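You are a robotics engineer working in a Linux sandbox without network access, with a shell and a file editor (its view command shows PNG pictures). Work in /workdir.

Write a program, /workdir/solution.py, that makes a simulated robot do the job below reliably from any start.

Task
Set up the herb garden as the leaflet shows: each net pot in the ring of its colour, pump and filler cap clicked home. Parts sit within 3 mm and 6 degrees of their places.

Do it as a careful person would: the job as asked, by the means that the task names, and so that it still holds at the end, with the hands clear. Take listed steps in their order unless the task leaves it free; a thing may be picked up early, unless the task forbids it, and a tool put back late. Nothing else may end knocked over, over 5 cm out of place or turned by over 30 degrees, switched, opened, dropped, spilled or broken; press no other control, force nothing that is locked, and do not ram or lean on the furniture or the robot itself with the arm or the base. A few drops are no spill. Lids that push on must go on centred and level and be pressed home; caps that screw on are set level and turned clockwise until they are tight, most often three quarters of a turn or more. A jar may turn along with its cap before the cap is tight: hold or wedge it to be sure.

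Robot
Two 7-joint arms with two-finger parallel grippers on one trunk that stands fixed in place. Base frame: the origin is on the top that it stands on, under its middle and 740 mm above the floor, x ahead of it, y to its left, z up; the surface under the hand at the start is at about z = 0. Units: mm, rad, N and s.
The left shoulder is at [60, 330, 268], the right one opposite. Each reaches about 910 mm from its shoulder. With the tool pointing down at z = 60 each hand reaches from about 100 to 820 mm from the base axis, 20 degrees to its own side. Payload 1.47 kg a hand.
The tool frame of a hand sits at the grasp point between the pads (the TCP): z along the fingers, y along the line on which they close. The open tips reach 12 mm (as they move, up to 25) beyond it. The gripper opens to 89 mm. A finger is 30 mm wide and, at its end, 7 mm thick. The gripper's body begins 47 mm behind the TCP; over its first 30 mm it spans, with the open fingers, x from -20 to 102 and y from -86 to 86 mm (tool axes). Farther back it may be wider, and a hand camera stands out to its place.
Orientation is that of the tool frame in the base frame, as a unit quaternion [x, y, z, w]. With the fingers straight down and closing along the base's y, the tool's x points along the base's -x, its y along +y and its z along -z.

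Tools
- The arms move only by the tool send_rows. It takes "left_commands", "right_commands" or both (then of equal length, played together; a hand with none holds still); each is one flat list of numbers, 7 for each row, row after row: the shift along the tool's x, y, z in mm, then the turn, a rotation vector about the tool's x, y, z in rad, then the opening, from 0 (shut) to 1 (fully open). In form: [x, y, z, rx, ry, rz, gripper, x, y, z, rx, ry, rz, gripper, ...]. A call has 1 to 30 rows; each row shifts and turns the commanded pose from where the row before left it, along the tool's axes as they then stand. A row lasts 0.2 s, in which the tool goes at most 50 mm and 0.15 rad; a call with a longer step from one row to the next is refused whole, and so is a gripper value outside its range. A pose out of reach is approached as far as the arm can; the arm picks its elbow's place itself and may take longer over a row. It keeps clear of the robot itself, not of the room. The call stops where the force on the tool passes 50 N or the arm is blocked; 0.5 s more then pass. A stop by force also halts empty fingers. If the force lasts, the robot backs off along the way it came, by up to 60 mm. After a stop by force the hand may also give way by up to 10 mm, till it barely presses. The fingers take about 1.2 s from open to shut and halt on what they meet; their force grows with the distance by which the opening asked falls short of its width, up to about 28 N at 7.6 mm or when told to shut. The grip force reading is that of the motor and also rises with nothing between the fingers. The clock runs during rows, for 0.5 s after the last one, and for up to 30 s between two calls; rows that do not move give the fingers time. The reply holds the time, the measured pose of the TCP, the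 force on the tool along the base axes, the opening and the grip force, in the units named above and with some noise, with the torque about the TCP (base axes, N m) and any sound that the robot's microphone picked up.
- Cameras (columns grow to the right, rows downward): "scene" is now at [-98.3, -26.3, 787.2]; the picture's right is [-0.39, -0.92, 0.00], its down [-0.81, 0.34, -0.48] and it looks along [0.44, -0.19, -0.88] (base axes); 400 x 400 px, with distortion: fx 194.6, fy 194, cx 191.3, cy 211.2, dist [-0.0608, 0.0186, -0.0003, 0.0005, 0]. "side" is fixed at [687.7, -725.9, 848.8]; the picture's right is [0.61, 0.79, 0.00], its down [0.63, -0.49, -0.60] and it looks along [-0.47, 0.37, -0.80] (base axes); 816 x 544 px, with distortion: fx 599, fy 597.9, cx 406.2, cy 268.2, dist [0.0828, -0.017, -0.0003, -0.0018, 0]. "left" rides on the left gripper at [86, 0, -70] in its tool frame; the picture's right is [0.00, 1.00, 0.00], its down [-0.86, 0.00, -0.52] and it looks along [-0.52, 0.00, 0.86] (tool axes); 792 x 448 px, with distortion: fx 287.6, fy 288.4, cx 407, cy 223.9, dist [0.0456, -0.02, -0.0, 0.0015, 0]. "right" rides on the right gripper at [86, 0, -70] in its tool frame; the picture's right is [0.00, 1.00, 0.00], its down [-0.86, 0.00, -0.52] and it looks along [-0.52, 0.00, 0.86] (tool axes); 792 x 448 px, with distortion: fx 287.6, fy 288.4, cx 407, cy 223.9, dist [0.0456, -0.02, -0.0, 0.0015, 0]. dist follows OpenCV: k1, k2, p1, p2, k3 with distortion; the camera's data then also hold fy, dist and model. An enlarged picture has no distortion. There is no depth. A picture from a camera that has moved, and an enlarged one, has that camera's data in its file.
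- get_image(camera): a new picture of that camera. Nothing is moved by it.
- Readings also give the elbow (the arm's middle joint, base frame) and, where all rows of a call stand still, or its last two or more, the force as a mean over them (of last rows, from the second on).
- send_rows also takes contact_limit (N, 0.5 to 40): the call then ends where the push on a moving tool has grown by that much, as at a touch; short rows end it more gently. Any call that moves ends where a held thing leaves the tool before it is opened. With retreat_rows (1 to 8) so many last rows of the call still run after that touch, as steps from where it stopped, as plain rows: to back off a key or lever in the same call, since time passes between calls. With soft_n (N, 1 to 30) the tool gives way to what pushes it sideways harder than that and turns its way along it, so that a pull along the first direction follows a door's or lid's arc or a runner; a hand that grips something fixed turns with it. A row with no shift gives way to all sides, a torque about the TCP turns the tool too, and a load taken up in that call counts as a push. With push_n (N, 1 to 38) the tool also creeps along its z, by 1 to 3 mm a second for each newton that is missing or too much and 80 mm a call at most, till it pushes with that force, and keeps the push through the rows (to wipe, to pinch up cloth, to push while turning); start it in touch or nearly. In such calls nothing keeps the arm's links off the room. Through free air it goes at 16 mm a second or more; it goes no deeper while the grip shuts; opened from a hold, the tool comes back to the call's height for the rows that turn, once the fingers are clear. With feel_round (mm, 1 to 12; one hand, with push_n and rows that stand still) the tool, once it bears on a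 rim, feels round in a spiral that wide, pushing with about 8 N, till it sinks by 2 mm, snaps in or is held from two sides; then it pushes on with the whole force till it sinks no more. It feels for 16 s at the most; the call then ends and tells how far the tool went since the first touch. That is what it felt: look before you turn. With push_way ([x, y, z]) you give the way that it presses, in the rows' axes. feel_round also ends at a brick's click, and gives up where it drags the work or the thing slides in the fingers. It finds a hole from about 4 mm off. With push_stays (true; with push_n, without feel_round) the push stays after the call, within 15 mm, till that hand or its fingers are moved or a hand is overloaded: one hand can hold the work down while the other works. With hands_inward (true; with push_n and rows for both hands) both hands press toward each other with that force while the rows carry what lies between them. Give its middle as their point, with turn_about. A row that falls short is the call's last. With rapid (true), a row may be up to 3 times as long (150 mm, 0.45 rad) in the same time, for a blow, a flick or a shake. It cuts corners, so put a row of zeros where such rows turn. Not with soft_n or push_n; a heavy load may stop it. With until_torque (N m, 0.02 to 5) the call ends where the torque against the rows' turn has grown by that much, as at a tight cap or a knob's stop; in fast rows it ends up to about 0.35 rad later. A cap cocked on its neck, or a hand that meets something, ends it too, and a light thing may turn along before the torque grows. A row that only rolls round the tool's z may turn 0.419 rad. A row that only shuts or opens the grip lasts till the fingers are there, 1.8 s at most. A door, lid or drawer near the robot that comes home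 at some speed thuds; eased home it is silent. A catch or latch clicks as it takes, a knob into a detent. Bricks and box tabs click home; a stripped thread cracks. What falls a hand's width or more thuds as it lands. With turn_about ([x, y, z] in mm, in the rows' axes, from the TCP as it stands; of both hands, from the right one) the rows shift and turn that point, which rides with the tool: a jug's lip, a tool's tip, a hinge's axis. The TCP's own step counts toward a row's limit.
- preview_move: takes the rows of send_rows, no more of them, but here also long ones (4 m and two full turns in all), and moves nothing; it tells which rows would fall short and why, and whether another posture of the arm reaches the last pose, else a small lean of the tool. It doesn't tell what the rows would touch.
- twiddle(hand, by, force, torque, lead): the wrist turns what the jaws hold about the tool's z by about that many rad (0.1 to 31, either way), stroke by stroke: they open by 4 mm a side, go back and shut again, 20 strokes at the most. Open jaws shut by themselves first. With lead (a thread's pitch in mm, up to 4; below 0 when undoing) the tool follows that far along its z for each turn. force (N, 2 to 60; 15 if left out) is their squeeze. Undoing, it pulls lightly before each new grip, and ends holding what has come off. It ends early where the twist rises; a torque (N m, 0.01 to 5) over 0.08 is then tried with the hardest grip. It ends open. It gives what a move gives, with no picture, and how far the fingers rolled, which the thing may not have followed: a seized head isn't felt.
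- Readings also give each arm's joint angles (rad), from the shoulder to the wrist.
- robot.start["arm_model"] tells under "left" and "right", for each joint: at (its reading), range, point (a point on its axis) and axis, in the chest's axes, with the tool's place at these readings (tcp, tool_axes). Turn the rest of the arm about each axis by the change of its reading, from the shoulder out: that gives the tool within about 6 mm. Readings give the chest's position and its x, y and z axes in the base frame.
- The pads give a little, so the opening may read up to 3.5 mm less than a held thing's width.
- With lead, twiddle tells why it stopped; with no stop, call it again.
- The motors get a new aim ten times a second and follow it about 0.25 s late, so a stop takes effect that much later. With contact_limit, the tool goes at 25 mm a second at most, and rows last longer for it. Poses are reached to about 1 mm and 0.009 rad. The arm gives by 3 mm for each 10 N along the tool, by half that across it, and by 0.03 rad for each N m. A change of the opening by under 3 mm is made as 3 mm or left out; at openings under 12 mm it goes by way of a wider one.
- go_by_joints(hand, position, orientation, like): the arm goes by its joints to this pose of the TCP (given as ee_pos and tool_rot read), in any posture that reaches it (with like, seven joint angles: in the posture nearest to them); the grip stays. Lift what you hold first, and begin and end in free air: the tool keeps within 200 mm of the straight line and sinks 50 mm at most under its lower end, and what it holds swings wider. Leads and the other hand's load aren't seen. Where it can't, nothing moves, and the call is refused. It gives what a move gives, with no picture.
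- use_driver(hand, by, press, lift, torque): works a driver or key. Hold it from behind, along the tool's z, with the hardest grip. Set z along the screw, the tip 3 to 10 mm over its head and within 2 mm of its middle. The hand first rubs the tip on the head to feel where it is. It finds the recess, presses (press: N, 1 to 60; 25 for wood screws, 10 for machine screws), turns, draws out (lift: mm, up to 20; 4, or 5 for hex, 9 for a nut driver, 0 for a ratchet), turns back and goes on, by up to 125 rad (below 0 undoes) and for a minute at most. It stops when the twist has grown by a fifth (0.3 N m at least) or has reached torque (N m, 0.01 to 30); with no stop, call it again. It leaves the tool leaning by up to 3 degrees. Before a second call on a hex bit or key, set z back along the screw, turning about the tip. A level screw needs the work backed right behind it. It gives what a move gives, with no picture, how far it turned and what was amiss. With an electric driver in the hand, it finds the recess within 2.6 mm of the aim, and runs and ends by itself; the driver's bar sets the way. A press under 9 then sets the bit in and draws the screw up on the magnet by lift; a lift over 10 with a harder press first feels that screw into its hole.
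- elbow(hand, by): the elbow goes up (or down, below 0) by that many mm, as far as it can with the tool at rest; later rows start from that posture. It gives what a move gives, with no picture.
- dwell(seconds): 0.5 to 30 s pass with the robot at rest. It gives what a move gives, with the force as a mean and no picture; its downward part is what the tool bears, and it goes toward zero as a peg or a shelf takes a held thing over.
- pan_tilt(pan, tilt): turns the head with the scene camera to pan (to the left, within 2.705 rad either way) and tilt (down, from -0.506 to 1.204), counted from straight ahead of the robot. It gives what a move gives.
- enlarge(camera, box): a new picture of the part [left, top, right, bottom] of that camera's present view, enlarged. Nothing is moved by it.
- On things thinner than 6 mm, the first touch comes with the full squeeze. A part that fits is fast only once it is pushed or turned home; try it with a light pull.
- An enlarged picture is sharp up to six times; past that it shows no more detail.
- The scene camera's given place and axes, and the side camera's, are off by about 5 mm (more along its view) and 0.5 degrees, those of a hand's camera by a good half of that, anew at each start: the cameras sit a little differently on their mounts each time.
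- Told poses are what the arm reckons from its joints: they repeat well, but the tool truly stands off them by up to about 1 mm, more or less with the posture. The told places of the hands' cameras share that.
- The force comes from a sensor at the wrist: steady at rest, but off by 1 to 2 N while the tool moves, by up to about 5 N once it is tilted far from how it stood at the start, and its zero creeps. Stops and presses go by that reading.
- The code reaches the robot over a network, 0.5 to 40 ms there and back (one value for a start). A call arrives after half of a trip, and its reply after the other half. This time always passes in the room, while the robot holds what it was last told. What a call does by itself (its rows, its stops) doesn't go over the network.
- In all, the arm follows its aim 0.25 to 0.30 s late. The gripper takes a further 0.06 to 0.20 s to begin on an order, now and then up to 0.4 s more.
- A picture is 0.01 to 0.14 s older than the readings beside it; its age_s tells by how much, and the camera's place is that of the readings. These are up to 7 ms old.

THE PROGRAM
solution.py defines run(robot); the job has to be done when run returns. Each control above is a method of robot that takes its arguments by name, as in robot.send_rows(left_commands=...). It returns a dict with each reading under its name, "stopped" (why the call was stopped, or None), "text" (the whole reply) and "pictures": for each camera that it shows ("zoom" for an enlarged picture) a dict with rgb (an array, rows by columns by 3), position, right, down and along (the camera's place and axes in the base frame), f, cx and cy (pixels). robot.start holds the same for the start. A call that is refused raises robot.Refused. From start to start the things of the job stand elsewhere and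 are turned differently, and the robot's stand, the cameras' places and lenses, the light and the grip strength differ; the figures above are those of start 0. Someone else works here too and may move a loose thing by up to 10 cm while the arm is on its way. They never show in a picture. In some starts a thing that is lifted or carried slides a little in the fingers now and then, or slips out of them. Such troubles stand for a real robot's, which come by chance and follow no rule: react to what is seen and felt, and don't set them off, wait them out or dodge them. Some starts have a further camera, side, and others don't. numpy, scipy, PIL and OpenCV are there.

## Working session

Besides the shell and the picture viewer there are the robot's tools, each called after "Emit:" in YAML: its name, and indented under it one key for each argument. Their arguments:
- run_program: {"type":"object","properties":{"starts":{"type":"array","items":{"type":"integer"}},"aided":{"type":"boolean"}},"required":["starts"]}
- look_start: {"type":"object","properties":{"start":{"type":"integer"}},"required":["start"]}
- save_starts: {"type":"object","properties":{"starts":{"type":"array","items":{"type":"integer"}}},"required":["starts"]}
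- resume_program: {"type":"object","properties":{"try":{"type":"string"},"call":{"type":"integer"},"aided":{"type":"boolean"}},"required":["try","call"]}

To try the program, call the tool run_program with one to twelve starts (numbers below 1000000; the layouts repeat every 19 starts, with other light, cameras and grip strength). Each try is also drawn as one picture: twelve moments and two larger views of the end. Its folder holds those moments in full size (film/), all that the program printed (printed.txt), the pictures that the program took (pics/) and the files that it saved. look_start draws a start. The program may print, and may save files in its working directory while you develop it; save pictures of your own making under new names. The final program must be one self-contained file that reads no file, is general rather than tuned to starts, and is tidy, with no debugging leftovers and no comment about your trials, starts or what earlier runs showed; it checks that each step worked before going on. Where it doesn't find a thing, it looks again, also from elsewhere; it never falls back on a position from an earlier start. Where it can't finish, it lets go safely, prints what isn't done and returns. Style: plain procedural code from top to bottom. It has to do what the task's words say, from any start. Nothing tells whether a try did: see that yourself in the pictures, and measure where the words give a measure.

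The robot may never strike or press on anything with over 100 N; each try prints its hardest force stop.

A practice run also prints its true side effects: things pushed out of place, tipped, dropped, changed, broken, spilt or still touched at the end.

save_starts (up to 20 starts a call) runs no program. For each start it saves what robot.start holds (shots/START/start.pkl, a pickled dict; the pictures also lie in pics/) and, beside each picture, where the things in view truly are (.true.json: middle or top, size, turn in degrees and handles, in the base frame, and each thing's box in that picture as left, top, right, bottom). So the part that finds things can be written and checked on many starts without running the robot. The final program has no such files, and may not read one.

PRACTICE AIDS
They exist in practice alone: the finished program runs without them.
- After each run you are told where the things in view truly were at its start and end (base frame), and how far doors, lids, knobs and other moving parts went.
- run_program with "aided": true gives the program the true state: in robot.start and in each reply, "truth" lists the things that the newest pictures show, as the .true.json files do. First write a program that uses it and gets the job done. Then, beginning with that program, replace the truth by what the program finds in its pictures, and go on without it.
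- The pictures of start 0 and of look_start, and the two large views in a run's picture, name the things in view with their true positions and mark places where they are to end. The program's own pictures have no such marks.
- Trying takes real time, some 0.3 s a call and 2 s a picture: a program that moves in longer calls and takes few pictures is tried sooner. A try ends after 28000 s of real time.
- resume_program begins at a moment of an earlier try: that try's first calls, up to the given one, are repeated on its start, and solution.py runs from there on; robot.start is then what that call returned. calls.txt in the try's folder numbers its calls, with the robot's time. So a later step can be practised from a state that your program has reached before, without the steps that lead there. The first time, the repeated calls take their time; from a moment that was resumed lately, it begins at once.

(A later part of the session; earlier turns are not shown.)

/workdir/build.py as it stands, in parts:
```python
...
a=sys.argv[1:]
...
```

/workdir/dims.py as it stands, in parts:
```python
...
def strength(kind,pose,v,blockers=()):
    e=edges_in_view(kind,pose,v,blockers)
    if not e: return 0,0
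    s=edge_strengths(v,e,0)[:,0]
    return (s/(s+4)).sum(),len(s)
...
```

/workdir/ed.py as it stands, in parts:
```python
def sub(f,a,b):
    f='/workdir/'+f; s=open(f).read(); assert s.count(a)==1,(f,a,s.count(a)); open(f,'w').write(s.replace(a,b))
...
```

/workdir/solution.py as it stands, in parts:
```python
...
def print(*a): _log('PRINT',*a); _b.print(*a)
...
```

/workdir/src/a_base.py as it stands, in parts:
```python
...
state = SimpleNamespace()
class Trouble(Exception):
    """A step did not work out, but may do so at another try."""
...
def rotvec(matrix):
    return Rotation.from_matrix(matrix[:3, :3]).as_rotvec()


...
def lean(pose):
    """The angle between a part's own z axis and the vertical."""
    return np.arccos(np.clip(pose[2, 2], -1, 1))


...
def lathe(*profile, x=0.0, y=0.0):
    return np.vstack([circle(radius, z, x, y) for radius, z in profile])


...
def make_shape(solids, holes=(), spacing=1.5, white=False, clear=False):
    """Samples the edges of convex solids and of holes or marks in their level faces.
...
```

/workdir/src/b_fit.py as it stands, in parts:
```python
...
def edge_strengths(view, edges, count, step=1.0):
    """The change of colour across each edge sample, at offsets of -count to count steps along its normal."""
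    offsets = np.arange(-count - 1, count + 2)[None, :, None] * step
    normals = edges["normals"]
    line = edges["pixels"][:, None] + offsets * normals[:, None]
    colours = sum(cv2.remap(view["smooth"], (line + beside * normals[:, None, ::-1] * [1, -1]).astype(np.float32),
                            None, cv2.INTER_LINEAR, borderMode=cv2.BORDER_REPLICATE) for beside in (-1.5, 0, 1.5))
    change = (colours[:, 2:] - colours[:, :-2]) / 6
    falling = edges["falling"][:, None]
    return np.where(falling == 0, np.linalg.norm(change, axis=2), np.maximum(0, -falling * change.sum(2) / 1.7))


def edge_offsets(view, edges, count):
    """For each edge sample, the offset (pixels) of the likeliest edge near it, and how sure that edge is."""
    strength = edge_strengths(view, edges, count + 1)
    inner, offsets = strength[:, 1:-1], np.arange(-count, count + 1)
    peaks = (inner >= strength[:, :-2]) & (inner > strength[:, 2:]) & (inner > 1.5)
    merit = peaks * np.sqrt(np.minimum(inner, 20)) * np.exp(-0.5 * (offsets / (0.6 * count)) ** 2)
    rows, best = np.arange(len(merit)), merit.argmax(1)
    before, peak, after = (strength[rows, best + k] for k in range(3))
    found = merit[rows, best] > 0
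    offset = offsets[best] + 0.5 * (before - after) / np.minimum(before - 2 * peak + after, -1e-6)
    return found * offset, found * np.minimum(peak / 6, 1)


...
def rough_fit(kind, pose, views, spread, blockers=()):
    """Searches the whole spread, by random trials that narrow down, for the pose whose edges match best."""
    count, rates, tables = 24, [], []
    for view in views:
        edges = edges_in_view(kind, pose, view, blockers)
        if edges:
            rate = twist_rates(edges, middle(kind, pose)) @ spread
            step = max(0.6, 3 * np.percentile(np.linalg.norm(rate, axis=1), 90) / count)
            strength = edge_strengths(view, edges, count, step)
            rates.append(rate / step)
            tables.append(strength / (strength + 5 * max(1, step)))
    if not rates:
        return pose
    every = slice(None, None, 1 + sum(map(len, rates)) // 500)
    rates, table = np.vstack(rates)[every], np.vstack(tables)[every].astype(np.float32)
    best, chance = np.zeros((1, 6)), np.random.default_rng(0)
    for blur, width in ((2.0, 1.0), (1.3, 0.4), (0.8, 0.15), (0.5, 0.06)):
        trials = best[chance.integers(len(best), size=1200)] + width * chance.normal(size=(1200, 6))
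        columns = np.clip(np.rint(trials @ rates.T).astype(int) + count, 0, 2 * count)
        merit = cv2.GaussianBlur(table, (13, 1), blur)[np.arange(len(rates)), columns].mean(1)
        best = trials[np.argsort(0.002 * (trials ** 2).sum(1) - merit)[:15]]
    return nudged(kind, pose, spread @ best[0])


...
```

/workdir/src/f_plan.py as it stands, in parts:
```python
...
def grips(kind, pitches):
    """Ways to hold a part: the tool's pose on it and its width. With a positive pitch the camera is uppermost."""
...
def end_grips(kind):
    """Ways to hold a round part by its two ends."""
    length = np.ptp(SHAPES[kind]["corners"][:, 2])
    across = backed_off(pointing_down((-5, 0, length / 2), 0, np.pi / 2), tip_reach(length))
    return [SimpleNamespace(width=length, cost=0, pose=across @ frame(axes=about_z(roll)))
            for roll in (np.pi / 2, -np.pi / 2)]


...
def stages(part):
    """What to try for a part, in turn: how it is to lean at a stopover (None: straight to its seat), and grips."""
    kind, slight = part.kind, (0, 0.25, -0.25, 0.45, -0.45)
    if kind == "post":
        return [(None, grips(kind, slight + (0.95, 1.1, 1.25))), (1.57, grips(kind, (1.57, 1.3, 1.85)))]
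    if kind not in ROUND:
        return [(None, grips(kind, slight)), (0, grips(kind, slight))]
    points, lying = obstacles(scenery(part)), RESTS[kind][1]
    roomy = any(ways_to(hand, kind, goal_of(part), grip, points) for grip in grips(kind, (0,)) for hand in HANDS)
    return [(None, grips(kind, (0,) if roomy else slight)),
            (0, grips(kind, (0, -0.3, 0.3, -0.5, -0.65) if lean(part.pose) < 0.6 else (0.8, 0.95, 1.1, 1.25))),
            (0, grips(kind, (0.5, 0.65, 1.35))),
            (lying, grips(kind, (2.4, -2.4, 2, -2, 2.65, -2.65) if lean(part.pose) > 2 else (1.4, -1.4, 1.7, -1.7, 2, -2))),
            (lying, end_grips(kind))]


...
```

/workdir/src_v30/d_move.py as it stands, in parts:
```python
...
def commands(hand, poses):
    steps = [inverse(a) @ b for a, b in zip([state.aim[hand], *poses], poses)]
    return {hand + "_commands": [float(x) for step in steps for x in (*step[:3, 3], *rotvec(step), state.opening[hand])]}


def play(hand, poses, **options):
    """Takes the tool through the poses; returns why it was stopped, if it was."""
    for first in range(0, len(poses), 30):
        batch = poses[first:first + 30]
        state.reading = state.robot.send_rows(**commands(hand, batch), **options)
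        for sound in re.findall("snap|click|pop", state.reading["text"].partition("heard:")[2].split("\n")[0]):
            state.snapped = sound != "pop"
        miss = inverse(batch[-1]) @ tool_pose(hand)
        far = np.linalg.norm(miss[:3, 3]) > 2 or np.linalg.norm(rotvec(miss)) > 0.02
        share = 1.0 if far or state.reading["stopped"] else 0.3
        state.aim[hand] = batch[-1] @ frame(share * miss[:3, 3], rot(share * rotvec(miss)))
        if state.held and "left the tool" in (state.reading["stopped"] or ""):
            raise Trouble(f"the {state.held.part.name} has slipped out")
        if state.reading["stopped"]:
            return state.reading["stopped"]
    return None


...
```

```bash
cd /workdir; cat tail.py; cat lg.sh; grep -n "deck" runs/039_start44/log.txt | head -30
```

```text
# ---------------------------------------------------------------- development tail
import pickle as _pk, time as _tm, os as _os, traceback as _tb, builtins as _b
_LOG=open('log.txt','w'); _D=SimpleNamespace(calls=0,n=0,depth=0)
def _P(p): return 'None' if p is None else f"{p[:3,3].round(1).tolist()} yaw {np.degrees(heading(p)):.1f} lean {np.degrees(lean(p)):.1f}"
def _log(*a): _b.print(f"[{_D.calls} {state.reading['time_s']:.0f}s]",*a,file=_LOG,flush=True)
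def print(*a): _log('PRINT',*a); _b.print(*a)
class _Proxy:
    def __init__(s,r): s._r=r; s.start=r.start; s.Refused=r.Refused
    def __getattr__(s,n):
        f=getattr(s._r,n)
        def g(**k):
            _D.calls+=1; r=f(**k)
            if n=='enlarge': _D.truth=r.get('truth')
            if n=='send_rows':
                h='left' if 'left_commands' in k else 'right'; o={a:b for a,b in k.items() if 'commands' not in a and a!='push_way'}
                t=r['text']; extra=[l for l in t.split('\n') if not re.match(r'(time_s|left_|right_|chest|head)',l)]
                if 'push_n' in o or r['stopped'] and 'as was asked' not in t or 'heard' in t or 'short' in t or 'leant' in t:
                    _log('   rows',o,'pos',r[h+'_ee_pos'],'F',r[h+'_force'],'w',r[h+'_gripper_width'],'|',' '.join(extra)[:330])
            if n=='go_by_joints': _log('   UNTWIST',k['hand'],r[k['hand']+'_joint angles'],r['text'][-100:].replace('\n',' ') if r['stopped'] else '')
            if n=='preview_move' and 'fall short' in r['text']: _log('   preview',r['text'][r['text'].find('fall short'):][:130])
            return r
        return g
def _wrap(name,after=None,before=None):
    f=globals()[name]
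    def g(*a,**k):
        t=_tm.process_time()
        if before: before(*a,**k)
        try: r=f(*a,**k)
        except Trouble as e: _log('  !!',name,e); raise
        if after: after(r,_tm.process_time()-t,*a,**k)
        return r
    globals()[name]=g
def _saveview(v,t,hand,points=None):
    _D.n+=1; v['id']=_D.n; _D.view=v; _D.over=v['rgb'].copy()
    _pk.dump(dict(view={k:x for k,x in v.items() if k not in('smooth','hsv')},mount=state.mount,white=getattr(state,'white',None),truth=getattr(_D,'truth',None),scenery=scenery(),width=jaw_width(hand),held=state.held and (state.held.part.kind,state.held.pose)),open(f'v{_D.n:03d}.pkl','wb'))
_wrap('take_view',_saveview)
def _T(kind,pose):
    T=getattr(_D,'truth',None)
    if isinstance(T,dict): T=T.get('things')
    T=[t for t in T or [] if t['name'].endswith(kind)]
    if not T: return ''
    m=middle(kind,pose); t=min(T,key=lambda t:np.linalg.norm(m-t['centre']))
    return f"| err {(m-t['centre']).round(1).tolist()} true z {t['foot_top_z']} tilt {t['tilt']}"
def _over(kind,pose,v,blockers):
    e=edges_in_view(kind,pose,v,blockers)
    for u in (e['pixels'] if e else []): cv2.circle(_D.over,(int(u[0]*8),int(u[1]*8)),6,(255,0,255),-1,cv2.LINE_AA,3)
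    cv2.imwrite(f"o{v['id']:03d}.jpg",_D.over[...,::-1])
    _pk.dump((kind,pose),open(f"f{v['id']:03d}_{kind}.pkl",'wb'))
def _merit(r,t,part,pose,views,blockers):
    if len(views)==1 and views[0] is _D.view:
        v=views[0]; _over(part.kind,pose,v,blockers)
        _log(f"   v{v['id']} {part.name} e{edge_support(part.kind,pose,views,blockers):.2f} m{r:.2f}",_P(pose),_T(part.kind,pose) if v is _D.view else '')
_wrap('merit',_merit)
_wrap('search',lambda r,t,part,*a,**k:_log(' search',part.name,_P(part.pose),f'{t:.1f}s'))
_wrap('calibrate',lambda r,t,h,tank,views:_log(' calibrate',h,len(views),state.mount[h][:3,3].round(1),(rotvec(state.mount[h])*1000).round(1),_P(r)))
_wrap('plan_move',lambda r,t,part,goal,**k:_log(' plan',part.name,_P(part.pose),'->',*([r.hand,'w',r.grip.width,'pitch %.2f'%np.arctan2(r.grip.pose[2,0],-r.grip.pose[2,2]),'polar',polar(r.hand,r.pick).round(2).tolist(),'rest',_P(r.rest)] if r else ['NONE']),f'{t:.1f}s'))
_wrap('set_jaws',lambda r,t,h,w:state.reading[h+'_grip_force']>3 and _log(f'   jaws {w:.1f} ->',jaw_width(h),state.reading[h+'_grip_force']))
def _mh0(view): _D.h0=state.held.pose
def _mh(r,t,view):
    k=state.held.part.kind; p=state.held.part.pose; _over(k,p,view,()); _log(f"   v{view['id']} in hand e{edge_support(k,p,[view]):.2f} d",(middle(k,state.held.pose)-middle(k,_D.h0)).round(1),(rotvec(state.held.pose@inverse(_D.h0))*1000).round(),_T(k,p))
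_wrap('measure_held',_mh,_mh0)
def _lu0(h,part): _D.l0=goal_of(part)@inverse(state.held.pose)
_wrap('line_up',lambda r,t,h,part:_log(f"   v{_D.n} line_up",(apply(goal_of(part)@inverse(state.held.pose)@inverse(_D.l0),goal_of(part)[:3,3])-goal_of(part)[:3,3]).round(2)),_lu0)
_wrap('lower',lambda r,t,h,p,*a:_log('   lower',*a,'off',(tool_pose(h)[:3,3]-p[:3,3]).round(2),'F',state.reading[h+'_force'],'' if state.reading['stopped'] else 'NOSTOP'))
_wrap('seated',lambda r,t,v,part:_log('  seated',part.name,r,(middle(part.kind,inverse(goal_of(part))@part.pose)-SHAPES[part.kind]['middle']).round(1),'lean %.1f'%np.degrees(lean(part.pose))))
_wrap('travel',lambda r,t,h,g:abs(state.reading[h+'_joint angles'][2])>0.8 and _log('   joints',h,polar(h,g).round(1).tolist()[:4],state.reading[h+'_joint angles']))
_wrap('find_tank',lambda r,t,v:_log(' search tank',_P(r),f'{t:.1f}s'))
def _snap(part):
    _log('== install',part.name+'?'*bool(part.done))
    _pk.dump({k:v for k,v in vars(state).items() if k not in('robot','reading')}|{'_name':part.name,'_n':_D.n,'_calls':_D.calls,'_lens':{h:{k:(v if k!='rgb' else v.shape) for k,v in state.robot.start['pictures'][h].items()} for h in HANDS}},open(f"s{_D.calls:04d}.pkl",'wb'))
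_wrap('install',None,_snap)
_install=install
def install(part):
    _D.depth+=1
    try: _install(part)
    except Hopeless as e:
        if _D.depth>1 or not _DROP or part.kind=='deck': raise
        print('HOPELESS',e); part.pose=None
        if state.held: free_the_hand()
    finally: _D.depth-=1
_run=run
def run(robot):
    robot=_Proxy(robot)
    try:
        if not _RESUME: return _run(robot)
        import base64,zlib
        S=_pk.loads(zlib.decompress(base64.b64decode(_RESUME))); name=S.pop('_name'); _D.n=S.pop('_n'); _D.calls=S.pop('_calls'); lens=S.pop('_lens')
        rd=dict(robot.start); robot.start=dict(rd,pictures={h:dict(l,rgb=np.zeros(l['rgb'],np.uint8)) for h,l in lens.items()})
        state.snapped=False; state.way_back={h:[] for h in HANDS}; vars(state).update(S); state.robot,state.reading=robot,rd
        for p in state.parts.values(): vars(p).update({**dict(last_pose=None,base=None,done=False,clicked=False),**vars(p)})
        steps=list_steps(); k=[p.name for p in steps].index(name); k=[i for i,p in enumerate(steps) if p.name==name][-1] if state.parts[name].done else k
        for part in steps[k:k+_COUNT]:
            install(part)
    except Exception:
        _log(_tb.format_exc()); _b.print(_tb.format_exc()[-200:])
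_follow=follow
def follow(hand,poses):
    h=state.held; key=h and next((k for k in _DROP if h.part.name.startswith(k) and _DROP[k]),None)
    if key and h.hand==hand and len(poses)>6:
        fr=_DROP[key].pop(0); fr=np.random.default_rng().uniform(0.02,0.98) if fr=='r' else fr; _log('  INJECT fraction',round(fr,2)); k=int(fr*(len(poses)-3))+1
        keep=state.opening[hand]; steps=[inverse(a)@b for a,b in zip([state.aim[hand],*poses],poses[:k+2])][-30:]
        if k+2>30: play(hand,poses[:k+2-30])
        rows=[[*s[:3,3],*rotvec(s),keep if i<len(steps)-3 else (h.width+14)/FULL_WIDTH] for i,s in enumerate(steps)]
        state.reading=state.robot.send_rows(**{hand+'_commands':[float(x) for r in rows for x in r]})
        state.reading=state.robot.send_rows(**{hand+'_commands':[0,0,0,0,0,0,keep]}); state.aim[hand]=tool_pose(hand)
        _log('  INJECT',h.part.name,state.reading[hand+'_ee_pos'])
        raise Trouble(f"the {h.part.name} was dropped")
    return _follow(hand,poses)
#!/bin/bash
# lg.sh run [from-pattern] [width]
f=$(ls -d runs/$1* | head -1)/log.txt
sed -n "/${2:-== install}/,\$p" $f | sed -E 's/(left|right) joints allow[^]]*\]//; s/stopped in row ([0-9]+) \((left|right) hand\): the force on the tool changed by as much as was asked.*/TOUCH r\1/; s/ true z / z/; s/^\[([0-9]+) [0-9]+s\] +/\1 /; s/the (left|right) tool went since the first touch/went/; s/; the commanded pose is now the measured one//' | cut -c1-${3:-200}
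17:[93 98s]  search deck [253.8, 246.8, 19.8] yaw -10.7 lean 0.0 2.9s
80:[183 251s] == install deck
81:[185 251s]  plan deck [253.8, 246.8, 19.8] yaw -10.7 lean 0.0 -> left w 11.2 pitch -0.45 polar [171.4, -0.52, 59.91, -1.24, 0.43, 0.15] rest None 0.3s
82:[188 254s]    v40 deck e0.86 m1.86 [253.4, 246.7, 20.5] yaw -10.8 lean 0.1 | err [-0.6, -0.3, -0.3] true z [20.0, 43.0] tilt 0
91:[207 278s]    v43 deck e0.52 m1.52 [311.7, -78.1, 57.7] yaw 0.2 lean 5.0 | err [1.8, 2.7, -3.1] true z [56.0, 87.0] tilt 4
92:[207 278s]    v43 deck e0.83 m1.83 [309.8, -80.8, 60.5] yaw -0.5 lean 4.4 | err [-0.1, 0.2, -0.2] true z [56.0, 87.0] tilt 4
93:[207 278s]   seated deck False [1.5 0.3 3.8] lean 4.4
94:[209 278s]  plan deck [309.8, -80.8, 60.5] yaw -0.5 lean 4.4 -> left w 11.2 pitch 0.00 polar [457.92, -1.11, 92.82, -0.47, 0.07, -0.04] rest None 0.6s
95:[212 280s]    v44 deck e0.92 m1.92 [310.0, -80.8, 60.5] yaw -0.4 lean 4.4 | err [0.1, 0.2, -0.2] true z [56.0, 87.0] tilt 4
102:[229 297s]    v47 deck e0.88 m1.88 [307.4, -80.6, 55.7] yaw -0.4 lean 0.3 | err [0.3, 0.4, -1.0] true z [56.0, 79.0] tilt 0
103:[229 297s]    v47 deck e0.89 m1.89 [307.3, -80.6, 56.0] yaw -0.4 lean 0.2 | err [0.3, 0.4, -0.7] true z [56.0, 79.0] tilt 0
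104:[229 297s]   seated deck True [ 0.2 -0.5  0.4] lean 0.3
117:[261 338s]    v51 deck e0.78 m1.78 [306.8, -80.7, 56.0] yaw -0.5 lean 0.1 | err [-0.2, 0.3, -0.7] true z [56.0, 79.0] tilt 0
120:[268 347s]    v52 deck e0.79 m1.79 [306.8, -80.9, 56.0] yaw -0.5 lean 0.1 | err [-0.2, 0.1, -0.7] true z [56.0, 79.0] tilt 0
140:[292 372s]    v54 deck e0.79 m1.79 [306.8, -81.1, 56.0] yaw -0.4 lean 0.0 | err [-0.2, -0.1, -0.7] true z [56.0, 79.0] tilt 0
143:[299 381s]    v55 deck e0.84 m1.84 [306.8, -81.0, 56.0] yaw -0.4 lean 0.0 | err [-0.2, -1.0, -0.8] true z [56.0, 79.0] tilt 0
154:[316 403s]    v57 deck e0.76 m1.76 [306.7, -80.9, 56.0] yaw -0.4 lean 0.1 | err [-0.3, -0.9, -0.7] true z [56.0, 79.0] tilt 0
157:[323 412s]    v58 deck e0.78 m1.78 [307.0, -80.3, 56.2] yaw -0.3 lean 0.0 | err [-0.0, -0.3, -0.5] true z [56.0, 79.0] tilt 0
172:[340 427s]    v60 deck e0.79 m1.79 [307.2, -80.7, 55.8] yaw -0.2 lean 0.0 | err [0.2, -0.7, -1.0] true z [56.0, 79.0] tilt 0
175:[347 436s]    v61 deck e0.80 m1.80 [307.3, -80.5, 55.8] yaw -0.3 lean 0.0 | err [0.3, -0.5, -0.9] true z [56.0, 79.0] tilt 0
187:[361 451s]    v63 deck e0.66 m1.66 [307.9, -80.3, 55.9] yaw -0.0 lean 0.0 | err [0.9, -0.3, -0.8] true z [56.0, 79.0] tilt 0
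190:[368 460s]    v64 deck e0.77 m1.77 [308.1, -80.8, 56.3] yaw -0.0 lean 0.0 | err [1.1, -0.8, -0.4] true z [56.0, 79.0] tilt 0
201:[385 484s]    v66 deck e0.69 m1.69 [307.5, -80.6, 56.2] yaw -0.1 lean 0.1 | err [0.5, -0.6, -0.5] true z [56.0, 79.0] tilt 0
204:[392 492s]    v67 deck e0.66 m1.66 [307.2, -80.6, 56.2] yaw -0.1 lean 0.0 | err [0.2, -0.6, -0.6] true z [56.0, 79.0] tilt 0
214:[405 506s]    v69 deck e0.76 m1.76 [307.3, -80.4, 56.0] yaw -0.2 lean 0.1 | err [0.3, -0.3, -0.7] true z [56.0, 79.0] tilt 0
217:[412 515s]    v70 deck e0.85 m1.85 [307.1, -80.3, 56.1] yaw -0.3 lean 0.0 | err [0.1, -0.3, -0.6] true z [56.0, 79.0] tilt 0
227:[425 529s]    v72 deck e0.69 m1.69 [307.3, -80.6, 56.0] yaw -0.1 lean 0.0 | err [0.4, -0.6, -0.8] true z [56.0, 79.0] tilt 0
230:[432 538s]    v73 deck e0.81 m1.81 [307.3, -80.4, 55.8] yaw -0.2 lean 0.0 | err [0.3, -0.4, -1.0] true z [56.0, 79.0] tilt 0
240:[445 553s]    v75 deck e0.76 m1.76 [307.9, -80.4, 56.6] yaw -0.1 lean 0.0 | err [0.9, -0.4, -0.2] true z [56.0, 79.0] tilt 0
243:[452 562s]    v76 deck e0.69 m1.69 [307.5, -80.0, 56.3] yaw -0.0 lean 0.0 | err [0.5, 0.1, -0.4] true z [56.0, 79.0] tilt 0
```

```bash
cd /workdir; grep -n -A60 "install purple" runs/039_start45/log.txt | cut -c1-220 | head -90
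```

```text
95:[209 282s] == install purple pot
96-[210 282s]    preview fall short: row 9, 10, 11, 12, 13, 14, 15 (row 9: the arm would meet the robot's body; short by 5.0 mm and 0.0 rad; no clear postu
97-[211 282s]    preview fall short: row 8, 9, 10, 11, 12, 13, 14 (row 8: the arm would meet the robot's body; short by 10.0 mm and 0.0 rad; no clear postu
98-[212 282s]    preview fall short: row 9, 10, 11, 12, 13, 14 (row 9: the arm would meet the robot's body; short by 12.0 mm and 0.0 rad; no clear posture 
99-[213 282s]    preview fall short: row 10, 11, 12, 13, 14, 15 (row 10: joint 4 at its end (1 is at the shoulder); short by 9.0 mm and 0.0 rad; another po
100-[214 282s]    preview fall short: row 9, 10, 11, 12, 13, 14 (row 9: the arm would meet the robot's body; short by 8.0 mm and 0.0 rad; another posture of
101-[215 282s]    preview fall short: row 9, 10, 11, 12, 13, 14 (row 9: the arm would meet the robot's body; short by 8.0 mm and 0.0 rad; no clear posture r
102-[216 282s]    preview fall short: row 8, 9, 10, 11, 12, 13, 14, 15 (row 8: the arm would meet the robot's body; short by 14.0 mm and 0.0 rad; no clear p
103-[217 282s]    preview fall short: row 10, 11, 12, 13, 14, 15 (row 10: the arm would meet the robot's body; short by 11.0 mm and 0.0 rad; another posture
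104-[218 282s]    preview fall short: row 9, 10, 11, 12, 13, 14, 15 (row 9: the arm would meet the robot's body; short by 5.0 mm and 0.0 rad; another postur
105-[219 282s]    preview fall short: row 8, 9, 10, 11, 12, 13, 14 (row 8: the arm would meet the robot's body; short by 10.0 mm and 0.0 rad; another postur
106-[220 282s]    preview fall short: row 9, 10, 11, 12, 13, 14 (row 9: the arm would meet the robot's body; short by 4.0 mm and 0.0 rad; no clear posture r
107-[221 282s]    preview fall short: row 11, 12, 13, 14, 15 (row 11: the arm would meet the robot's body; short by 14.0 mm and 0.0 rad; another posture of 
108-[222 282s]    preview fall short: row 10, 11, 12, 13, 14 (row 10: the arm would meet the robot's body; short by 12.0 mm and 0.0 rad; another posture of 
109-[223 282s]    preview fall short: row 10, 11, 12, 13, 14 (row 10: the arm would meet the robot's body; short by 10.0 mm and 0.0 rad; no clear posture re
110-[224 282s]    preview fall short: row 8, 9, 10, 11, 12, 13, 14, 15 (row 8: the arm would meet the robot's body; short by 14.0 mm and 0.0 rad; another po
111-[225 282s]    preview fall short: row 11, 12, 13, 14, 15 (row 11: the arm would meet the robot's body; short by 13.0 mm and 0.0 rad; another posture of 
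112-[226 282s]    preview fall short: row 8, 9, 10, 11, 12, 13, 14, 15, 16 (row 8: the arm would meet the robot's body; short by 12.0 mm and 0.0 rad; no cle
113-[227 282s]    preview fall short: row 7, 8, 9, 10, 11, 12, 13, 14, 15 (row 7: the arm would meet the robot's body; short by 13.0 mm and 0.0 rad; no clea
114-[228 282s]    preview fall short: row 8, 9, 10, 11, 12, 13, 14, 15, 16 (row 8: the arm would meet the robot's body; short by 12.0 mm and 0.0 rad; no cle
115-[229 282s]    preview fall short: row 7, 8, 9, 10, 11, 12, 13, 14, 15 (row 7: the arm would meet the robot's body; short by 13.0 mm and 0.0 rad; no clea
116-[229 282s]  plan purple pot [189.1, -369.6, 14.7] yaw -179.8 lean 79.7 -> NONE 1.2s
117-[230 282s]    preview fall short: row 9, 10, 11, 12, 13, 14 (row 9: the arm would meet the robot's body; short by 12.0 mm and 0.0 rad; no clear posture 
118-[231 282s]    preview fall short: row 10, 11, 12, 13, 14, 15 (row 10: the arm would meet the robot's body; short by 12.0 mm and 0.0 rad; another posture
119-[232 282s]    preview fall short: row 9, 10, 11, 12, 13, 14, 15 (row 9: the arm would meet the robot's body; short by 5.0 mm and 0.0 rad; no clear postu
120-[233 282s]    preview fall short: row 8, 9, 10, 11, 12, 13, 14 (row 8: the arm would meet the robot's body; short by 10.0 mm and 0.0 rad; no clear postu
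121-[234 282s]    preview fall short: row 9, 10, 11, 12, 13, 14 (row 9: the arm would meet the robot's body; short by 12.0 mm and 0.0 rad; no clear posture 
122-[235 282s]    preview fall short: row 9, 10, 11, 12, 13, 14 (row 9: the arm would meet the robot's body; short by 6.0 mm and 0.0 rad; another posture of
123-[236 282s]    preview fall short: row 10, 11, 12, 13, 14, 15 (row 10: the arm would meet the robot's body; short by 7.0 mm and 0.0 rad; another posture 
124-[237 282s]    preview fall short: row 10, 11, 12, 13, 14, 15 (row 10: joint 4 at its end (1 is at the shoulder); short by 9.0 mm and 0.0 rad; another po
125-[238 282s]    preview fall short: row 9, 10, 11, 12, 13, 14 (row 9: the arm would meet the robot's body; short by 8.0 mm and 0.0 rad; another posture of
126-[239 282s]    preview fall short: row 9, 10, 11, 12, 13, 14 (row 9: the arm would meet the robot's body; short by 8.0 mm and 0.0 rad; no clear posture r
127-[240 282s]    preview fall short: row 8, 9, 10, 11, 12, 13, 14, 15 (row 8: the arm would meet the robot's body; short by 14.0 mm and 0.0 rad; no clear p
128-[241 282s]    preview fall short: row 10, 11, 12, 13, 14, 15 (row 10: the arm would meet the robot's body; short by 11.0 mm and 0.0 rad; another posture
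129-[242 282s]    preview fall short: row 10, 11, 12, 13, 14 (row 10: the arm would meet the robot's body; short by 14.0 mm and 0.0 rad; another posture of 
130-[243 282s]    preview fall short: row 10, 11, 12, 13, 14, 15 (row 10: the arm would meet the robot's body; short by 4.0 mm and 0.0 rad; another posture 
131-[244 282s]    preview fall short: row 9, 10, 11, 12, 13, 14, 15 (row 9: the arm would meet the robot's body; short by 5.0 mm and 0.0 rad; another postur
132-[245 282s]    preview fall short: row 8, 9, 10, 11, 12, 13, 14 (row 8: the arm would meet the robot's body; short by 10.0 mm and 0.0 rad; another postur
133-[246 282s]    preview fall short: row 9, 10, 11, 12, 13, 14 (row 9: the arm would meet the robot's body; short by 4.0 mm and 0.0 rad; no clear posture r
134-[248 282s]  plan purple pot [189.1, -369.6, 14.7] yaw -179.8 lean 79.7 -> right w 42 pitch -2.00 polar [118.03, -0.32, 39.23, 0.2, -0.12, 0.6] rest [169.4, -619.6, 14.4] yaw 153.7 lean 79.1 0.9s
135-[250 282s]  plan dome 4 [311.5, -356.7, 8.0] yaw 0.0 lean 0.0 -> right w 50 pitch 0.00 polar [252.96, -0.11, 44.02, -1.08, -0.0, 0.0] rest [450.0, -280.0, 0.0] yaw 150.0 lean 0.0 2.1s
136-[254 293s]    v45 dome 4 e0.83 m1.83 [311.4, -356.2, 7.8] yaw 111.9 lean 0.2 | err [0.4, 0.8, -0.2] true z [8.0, 44.0] tilt 0
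137-[257 298s]    jaws 46.0 -> 49.1 17.9
138-[261 302s]    v46 in hand e0.90 d [ 0.3 -0.1 -0.4] [-1. -2. -0.] | err [0.4, 0.5, 0.1] true z [30.0, 66.0] tilt 0
139-[263 305s]    lower off [1.1  0.52 0.1 ] F [-0.5, -0.2, 0.2] 
140-[266 308s]    preview fall short: row 8, 9, 10, 11, 12, 13 (row 8: the arm would meet the robot's body; short by 8.0 mm and 0.0 rad; another posture of 
141-[267 308s]    preview fall short: row 9, 10, 11, 12, 13, 14 (row 9: the arm would meet the robot's body; short by 7.0 mm and 0.0 rad; another posture of
142-[268 308s]    preview fall short: row 9, 10, 11, 12, 13, 14 (row 9: joint 4 at its end (1 is at the shoulder); short by 11.0 mm and 0.0 rad; another pos
143-[269 308s]    preview fall short: row 9, 10, 11, 12, 13, 14 (row 9: the arm would meet the robot's body; short by 11.0 mm and 0.0 rad; no clear posture 
144-[270 308s]    preview fall short: row 8, 9, 10, 11, 12, 13 (row 8: the arm would meet the robot's body; short by 10.0 mm and 0.0 rad; no clear posture r
145-[271 308s]    preview fall short: row 9, 10, 11, 12, 13 (row 9: the arm would meet the robot's body; short by 14.0 mm and 0.0 rad; another posture of th
146-[272 308s]    preview fall short: row 9, 10, 11, 12, 13, 14 (row 9: the arm would meet the robot's body; short by 3.0 mm and 0.0 rad; another posture of
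147-[273 308s]    preview fall short: row 9, 10, 11, 12, 13, 14 (row 9: the arm would meet the robot's body; short by 6.0 mm and 0.0 rad; another posture of
148-[274 308s]    preview fall short: row 9, 10, 11, 12, 13, 14 (row 9: the arm would meet the robot's body; short by 6.0 mm and 0.0 rad; another posture of
149-[275 308s]    preview fall short: row 8, 9, 10, 11, 12, 13 (row 8: the arm would meet the robot's body; short by 6.0 mm and 0.0 rad; no clear posture re
150-[276 308s]    preview fall short: row 9, 10, 11, 12, 13, 14 (row 9: the arm would meet the robot's body; short by 12.0 mm and 0.0 rad; no clear posture 
151-[277 308s]    preview fall short: row 9, 10, 11, 12, 13, 14 (row 9: the arm would meet the robot's body; short by 7.0 mm and 0.0 rad; another posture of
152-[278 308s]    preview fall short: row 9, 10, 11, 12, 13 (row 9: the arm would meet the robot's body; short by 13.0 mm and 0.0 rad; another posture of th
153-[280 308s]  plan purple pot [189.1, -369.6, 14.7] yaw -179.8 lean 79.7 -> right w 42 pitch -2.00 polar [114.36, -0.38, 39.42, 0.29, 0.09, 0.66] rest [199.6, -679.0, 14.4] yaw 155.3 lean 79.1 1.2s
154-[283 313s]    v47 purple pot e0.74 m1.27 [188.6, -369.3, 13.1] yaw 117.5 lean 79.5 | err [0.1, 0.2, 0.1] true z [-15.0, 50.0] tilt 79
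155-[286 318s]    jaws 38.0 -> 40.5 18.0
```

```bash
cd /workdir; cp -r src src_v31; cat build.py; python build.py final; awk 'length>120{print FILENAME": "FNR": "length": "$0}' src/*.py; python - <<'E'
import ast,re
s=open('solution.py').read(); t=ast.parse(s)
names=[n.name for n in t.body if isinstance(n,(ast.FunctionDef,ast.ClassDef))]
for n in t.body:
    if isinstance(n,ast.Assign):
        for x in ast.walk(n.targets[0]):
            if isinstance(x,ast.Name): names.append(x.id)
    if isinstance(n,(ast.Import,ast.ImportFrom)): names+=[a.asname or a.name for a in n.names]
used=[x.id for x in ast.walk(t) if isinstance(x,ast.Name) and isinstance(x.ctx,ast.Load)]
print('unused',[n for n in names if n not in used])
print('once',[n for n in names if used.count(n)==1])
for f in [n for n in ast.walk(t) if isinstance(n,ast.FunctionDef)]:
    loads={x.id for x in ast.walk(f) if isinstance(x,ast.Name) and isinstance(x.ctx,ast.Load)}
    st={x.id for x in ast.walk(f) if isinstance(x,ast.Name) and isinstance(x.ctx,ast.Store)}|{a.arg for a in f.args.args}
    if st-loads-{'_'}: print(f.name,st-loads-{'_'})
    sh=st&set(names)
    if sh: print('shadows',f.name,sh)
print(len(s.split('\n')))
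E
```

```text
import glob,sys,base64,zlib
src=''.join(open(f).read() for f in sorted(glob.glob('/workdir/src/*.py')))
a=sys.argv[1:]
if a[:1]!=['final']:
    src+=open('/workdir/tail.py').read()
    import os; src+='_DROP=%s\n'%os.environ.get('DROP','{}')
    src+='_RESUME=%r\n_COUNT=%d\n'%(base64.b64encode(zlib.compress(open(a[0],'rb').read())) if a else None,int(a[1]) if len(a)>1 else 99)
open('/workdir/solution.py','w').write(src)
compile(src,'solution.py','exec'); print(len(src.splitlines()),'lines')
1777 lines
src/a_base.py: 218: 121:     "column": make_shape([lathe((64, 0), (64, 12)), lathe((50, 12), (50, 160)), lathe((62, 160), (62, 330))], spacing=8),
src/d_move.py: 58: 121:     return {hand + "_commands": [float(x) for step in steps for x in (*step[:3, 3], *rotvec(step), state.opening[hand])]}
src/f_plan.py: 159: 124:             (lying, grips(kind, (2.4, -2.4, 2, -2, 2.65, -2.65) if lean(part.pose) > 2 else (1.4, -1.4, 1.7, -1.7, 2, -2))),
unused ['run']
once ['wrap', 'hidden', 'make_view', 'in_the_way', 'rough_fit', 'calibrate', 'outlines_in', 'map_table', 'colour_share', 'silhouette_match', 'colour_guesses', 'opposite_ends', 'guesses_by_colour', 'guesses_by_outline', 'fallen_domes', 'guesses_for', 'ring_colours', 'routes', 'untwist', 'look_at', 'search_and_confirm', 'get_bearings', 'end_grips', 'free_spots', 'plan_for', 'check_closely', 'take', 'work_in', 'line_up', 'insert', 'press_home', 'list_parts', 'list_steps', 'begin', 'suppress', 'block_diag', 'linear_sum_assignment', 'SOCKET_Z', 'CAMERA_BOXES', 'COLOURS', 'OUTLINES', 'HOLDS', 'FOOT_HOLDS', 'AIMS', 'DELICATE', 'SIZE_IN_GRIP']
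shadows edge_strengths {'line'}
shadows edge_offsets {'peaks', 'merit'}
shadows rough_fit {'merit'}
1778
```

```bash
cd /workdir; python - <<'E'
from ed import sub,repl
sub('src/a_base.py','''    "column": make_shape([lathe((64, 0), (64, 12)), lathe((50, 12), (50, 160)), lathe((62, 160), (62, 330))], spacing=8),
''','''    "column": make_shape([lathe((64, 0), (64, 12)), lathe((50, 12), (50, 160)), lathe((62, 160), (62, 330))],
                         spacing=8),
''')
sub('src/d_move.py','''    return {hand + "_commands": [float(x) for step in steps for x in (*step[:3, 3], *rotvec(step), state.opening[hand])]}
''','''    rows = [(*step[:3, 3], *rotvec(step), state.opening[hand]) for step in steps]
    return {hand + "_commands": np.ravel(rows).tolist()}
''')
sub('src/d_move.py','''        state.reading = state.robot.send_rows(**commands(hand, batch), **options)
''','''        try:
            state.reading = state.robot.send_rows(**commands(hand, batch), **options)
        except state.robot.Refused as refusal:
            raise Trouble(f"the {hand} arm refused a move ({refusal})") from refusal
''')
sub('src/f_plan.py','''    return [(None, grips(kind, (0,) if roomy else slight)),
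            (0, grips(kind, (0, -0.3, 0.3, -0.5, -0.65) if lean(part.pose) < 0.6 else (0.8, 0.95, 1.1, 1.25))),
            (0, grips(kind, (0.5, 0.65, 1.35))),
            (lying, grips(kind, (2.4, -2.4, 2, -2, 2.65, -2.65) if lean(part.pose) > 2 else (1.4, -1.4, 1.7, -1.7, 2, -2))),
            (lying, end_grips(kind))]
''','''    to_stand = (0, -0.3, 0.3, -0.5, -0.65) if lean(part.pose) < 0.6 else (0.8, 0.95, 1.1, 1.25)
    to_lay = (2.4, -2.4, 2, -2, 2.65, -2.65) if lean(part.pose) > 2 else (1.4, -1.4, 1.7, -1.7, 2, -2)
    return [(None, grips(kind, (0,) if roomy else slight)), (0, grips(kind, to_stand)),
            (0, grips(kind, (0.5, 0.65, 1.35))), (lying, grips(kind, to_lay)), (lying, end_grips(kind))]
''')
sub('src/b_fit.py','''    line = edges["pixels"][:, None] + offsets * normals[:, None]
    colours = sum(cv2.remap(view["smooth"], (line + beside * normals[:, None, ::-1] * [1, -1]).astype(np.float32),
''','''    scan = edges["pixels"][:, None] + offsets * normals[:, None]
    colours = sum(cv2.remap(view["smooth"], (scan + beside * normals[:, None, ::-1] * [1, -1]).astype(np.float32),
''')
sub('src/b_fit.py','''    peaks = (inner >= strength[:, :-2]) & (inner > strength[:, 2:]) & (inner > 1.5)
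    merit = peaks * np.sqrt(np.minimum(inner, 20)) * np.exp(-0.5 * (offsets / (0.6 * count)) ** 2)
    rows, best = np.arange(len(merit)), merit.argmax(1)
''','''    crests = (inner >= strength[:, :-2]) & (inner > strength[:, 2:]) & (inner > 1.5)
    scores = crests * np.sqrt(np.minimum(inner, 20)) * np.exp(-0.5 * (offsets / (0.6 * count)) ** 2)
    rows, best = np.arange(len(scores)), scores.argmax(1)
''')
sub('src/b_fit.py','found = merit[rows, best] > 0','found = scores[rows, best] > 0')
sub('src/b_fit.py','''        merit = cv2.GaussianBlur(table, (13, 1), blur)[np.arange(len(rates)), columns].mean(1)
        best = trials[np.argsort(0.002 * (trials ** 2).sum(1) - merit)[:15]]
''','''        scores = cv2.GaussianBlur(table, (13, 1), blur)[np.arange(len(rates)), columns].mean(1)
        best = trials[np.argsort(0.002 * (trials ** 2).sum(1) - scores)[:15]]
''')
E
grep -n -i "out of reach" -B12 runs/039_start41/log.txt | cut -c1-260 | tail -22; grep -n "post is not where" -B14 -A8 runs/039_start41/log.txt | cut -c1-220 | head -50
```

```text
179-[325 405s]    v56 tank e0.93 m1.93 [257.2, 170.2, -0.8] yaw 0.0 lean 0.0 
180-[325 405s]    v56 deck e0.80 m1.80 [257.7, 170.5, 55.5] yaw 0.1 lean 0.0 | err [-0.3, -0.5, -1.3] true z [56.0, 79.0] tilt 0
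181-[329 410s]    lower off [ 0.11 -0.18  0.8 ] F [0.8, -0.7, 0.2] 
182-[332 413s]    v57 tank e0.93 m1.93 [257.5, 170.1, -0.4] yaw 0.1 lean 0.0 
183-[332 413s]    v57 deck e0.84 m1.84 [258.1, 170.9, 56.0] yaw 0.1 lean 0.0 | err [0.1, -0.1, -0.8] true z [56.0, 79.0] tilt 0
184-[332 413s]    v57 orange pot e0.84 m1.37 [275.9, 85.7, 26.9] yaw 0.1 lean 0.2 | err [0.8, -0.3, -0.1] true z [27.0, 71.0] tilt 0
185-[332 413s]    v57 orange pot e0.84 m1.38 [275.9, 85.6, 26.8] yaw -98.8 lean 0.2 | err [0.8, -0.3, -0.2] true z [27.0, 71.0] tilt 0
186-[332 413s]   seated orange pot True [-0.  -0.8 -0.2] lean 0.2
187-[332 413s] == install plug 1
188-[336 422s]  plan plug 1 [322.3, -127.8, 8.0] yaw 0.0 lean 0.0 -> left w 28.4 pitch 0.00 polar [527.63, -1.05, 76.65, 0.18, 0.0, 0.0] rest None 2.3s
189-[339 430s]    joints left [527.6, -1.1, 146.7, 0.2] [3.061, -1.107, -1.562, 1.85, -1.127, 1.454, 0.876]
190-[340 430s]    v58 plug 1 e0.94 m1.87 [321.4, -127.6, 8.3] yaw 129.9 lean 0.7 | err [-0.4, 0.1, 0.3] true z [8.0, 62.0] tilt 0
191:[341 430s]    rows {} pos [323.3, -127.8, 146.8] F [0.4, 0.2, 0.7] w 44.9 | left hand out of reach, approached as far as the arm can: row 1 (row 1: joint 1 at its end (1 is at the shoulder); short by 30.0 mm and 0.017 rad) left joints allow a turn about th
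192:[341 431s] PRINT the left hand did not arrive (out of reach)
341-[574 735s]    v92 dome 3 e0.61 m1.61 [274.3, 143.2, 60.0] yaw 5.7 lean 3.0 | err [-1.0, 0.6, -1.0] true z [61.0, 97.0] tilt 0
342-[574 735s]   seated dome 3 True [ 0.7 -1.1 -0.1] lean 2.2
343-[574 735s] == install dome 4?
344-[577 737s]    v93 tank e0.83 m1.83 [257.1, 169.9, -0.5] yaw -0.0 lean 0.0 
345-[577 737s]    v93 deck e0.82 m1.82 [257.9, 171.0, 55.7] yaw 0.0 lean 0.0 | err [-0.1, 0.0, -1.1] true z [56.0, 79.0] tilt 0
346-[577 737s]    v93 dome 4 e0.61 m1.61 [275.3, 86.9, 60.5] yaw 0.1 lean 2.2 | err [-0.4, 0.3, -0.5] true z [61.0, 97.0] tilt 0
347-[577 737s]    v93 dome 4 e0.58 m1.58 [276.0, 84.4, 61.3] yaw -1.1 lean 1.9 | err [0.1, -1.0, 0.3] true z [61.0, 97.0] tilt 0
348-[577 737s]   seated dome 4 True [ 0.1 -0.2 -0.2] lean 2.2
349-[577 737s] == install lamp
350-[579 737s]  plan lamp [365.2, 571.3, 46.4] yaw 128.4 lean 18.9 -> left w 24.6 pitch -0.45 polar [389.04, 0.67, 60.11, 1.57, -0.12, -0.0] rest None 0.1s
351-[583 745s]    v94 lamp e0.65 m1.41 [366.8, 569.5, 47.1] yaw 128.4 lean 21.2 | err [0.9, -1.2, -1.0] true z [-14.0, 52.0] tilt 21
352-[586 750s]    jaws 14.6 -> 24.8 26.6
353-[591 757s]    v95 in hand e0.67 d [ 1.4  0.4 -1.2] [1. 4. 3.] | err [0.6, -0.4, -0.4] true z [247.0, 287.0] tilt 1
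354-[591 757s]    v95 tank e0.95 m1.95 [257.4, 169.9, -0.7] yaw 0.0 lean 0.0 
355:[591 757s] PRINT the post is not where it was
356-[594 763s]    v96 in hand e0.61 d [-0.2 -0.2 -0.5] [-0. -3.  1.] | err [-0.2, 0.6, 0.4] true z [14.0, 81.0] tilt 21
357-[596 766s]    lower off [-0.15 -0.08  1.79] F [-0.2, -0.1, 2.0] 
358-[598 768s] == install post
359-[601 774s]    v97 tank e0.84 m1.84 [256.7, 169.9, -0.4] yaw 0.0 lean 0.0 
360-[601 774s]    v97 post e0.85 m1.85 [329.8, 169.4, 19.8] yaw 0.0 lean 0.4 | err [0.3, -0.4, -0.2] true z [20.0, 190.0] tilt 0
361-[601 774s]    v97 post e0.86 m1.86 [329.2, 169.7, 20.9] yaw 0.0 lean 0.1 | err [0.3, -0.4, 0.9] true z [20.0, 190.0] tilt 0
362-[601 774s]   seated post True [ 0.1 -0.3  0.3] lean 0.4
363-[603 774s]  plan lamp [366.7, 569.4, 48.9] yaw 128.2 lean 20.9 -> left w 24.6 pitch -0.25 polar [389.14, 0.65, 62.5, 1.59, 0.12, 0.0] rest None 0.2s
```

```bash
cd /workdir; python build.py final; awk 'length>120' solution.py | wc -l; python -c "import solution; print('ok')"; grep -n "open(\|truth\|pickle" solution.py
```

```text
1781 lines
0
ok
```

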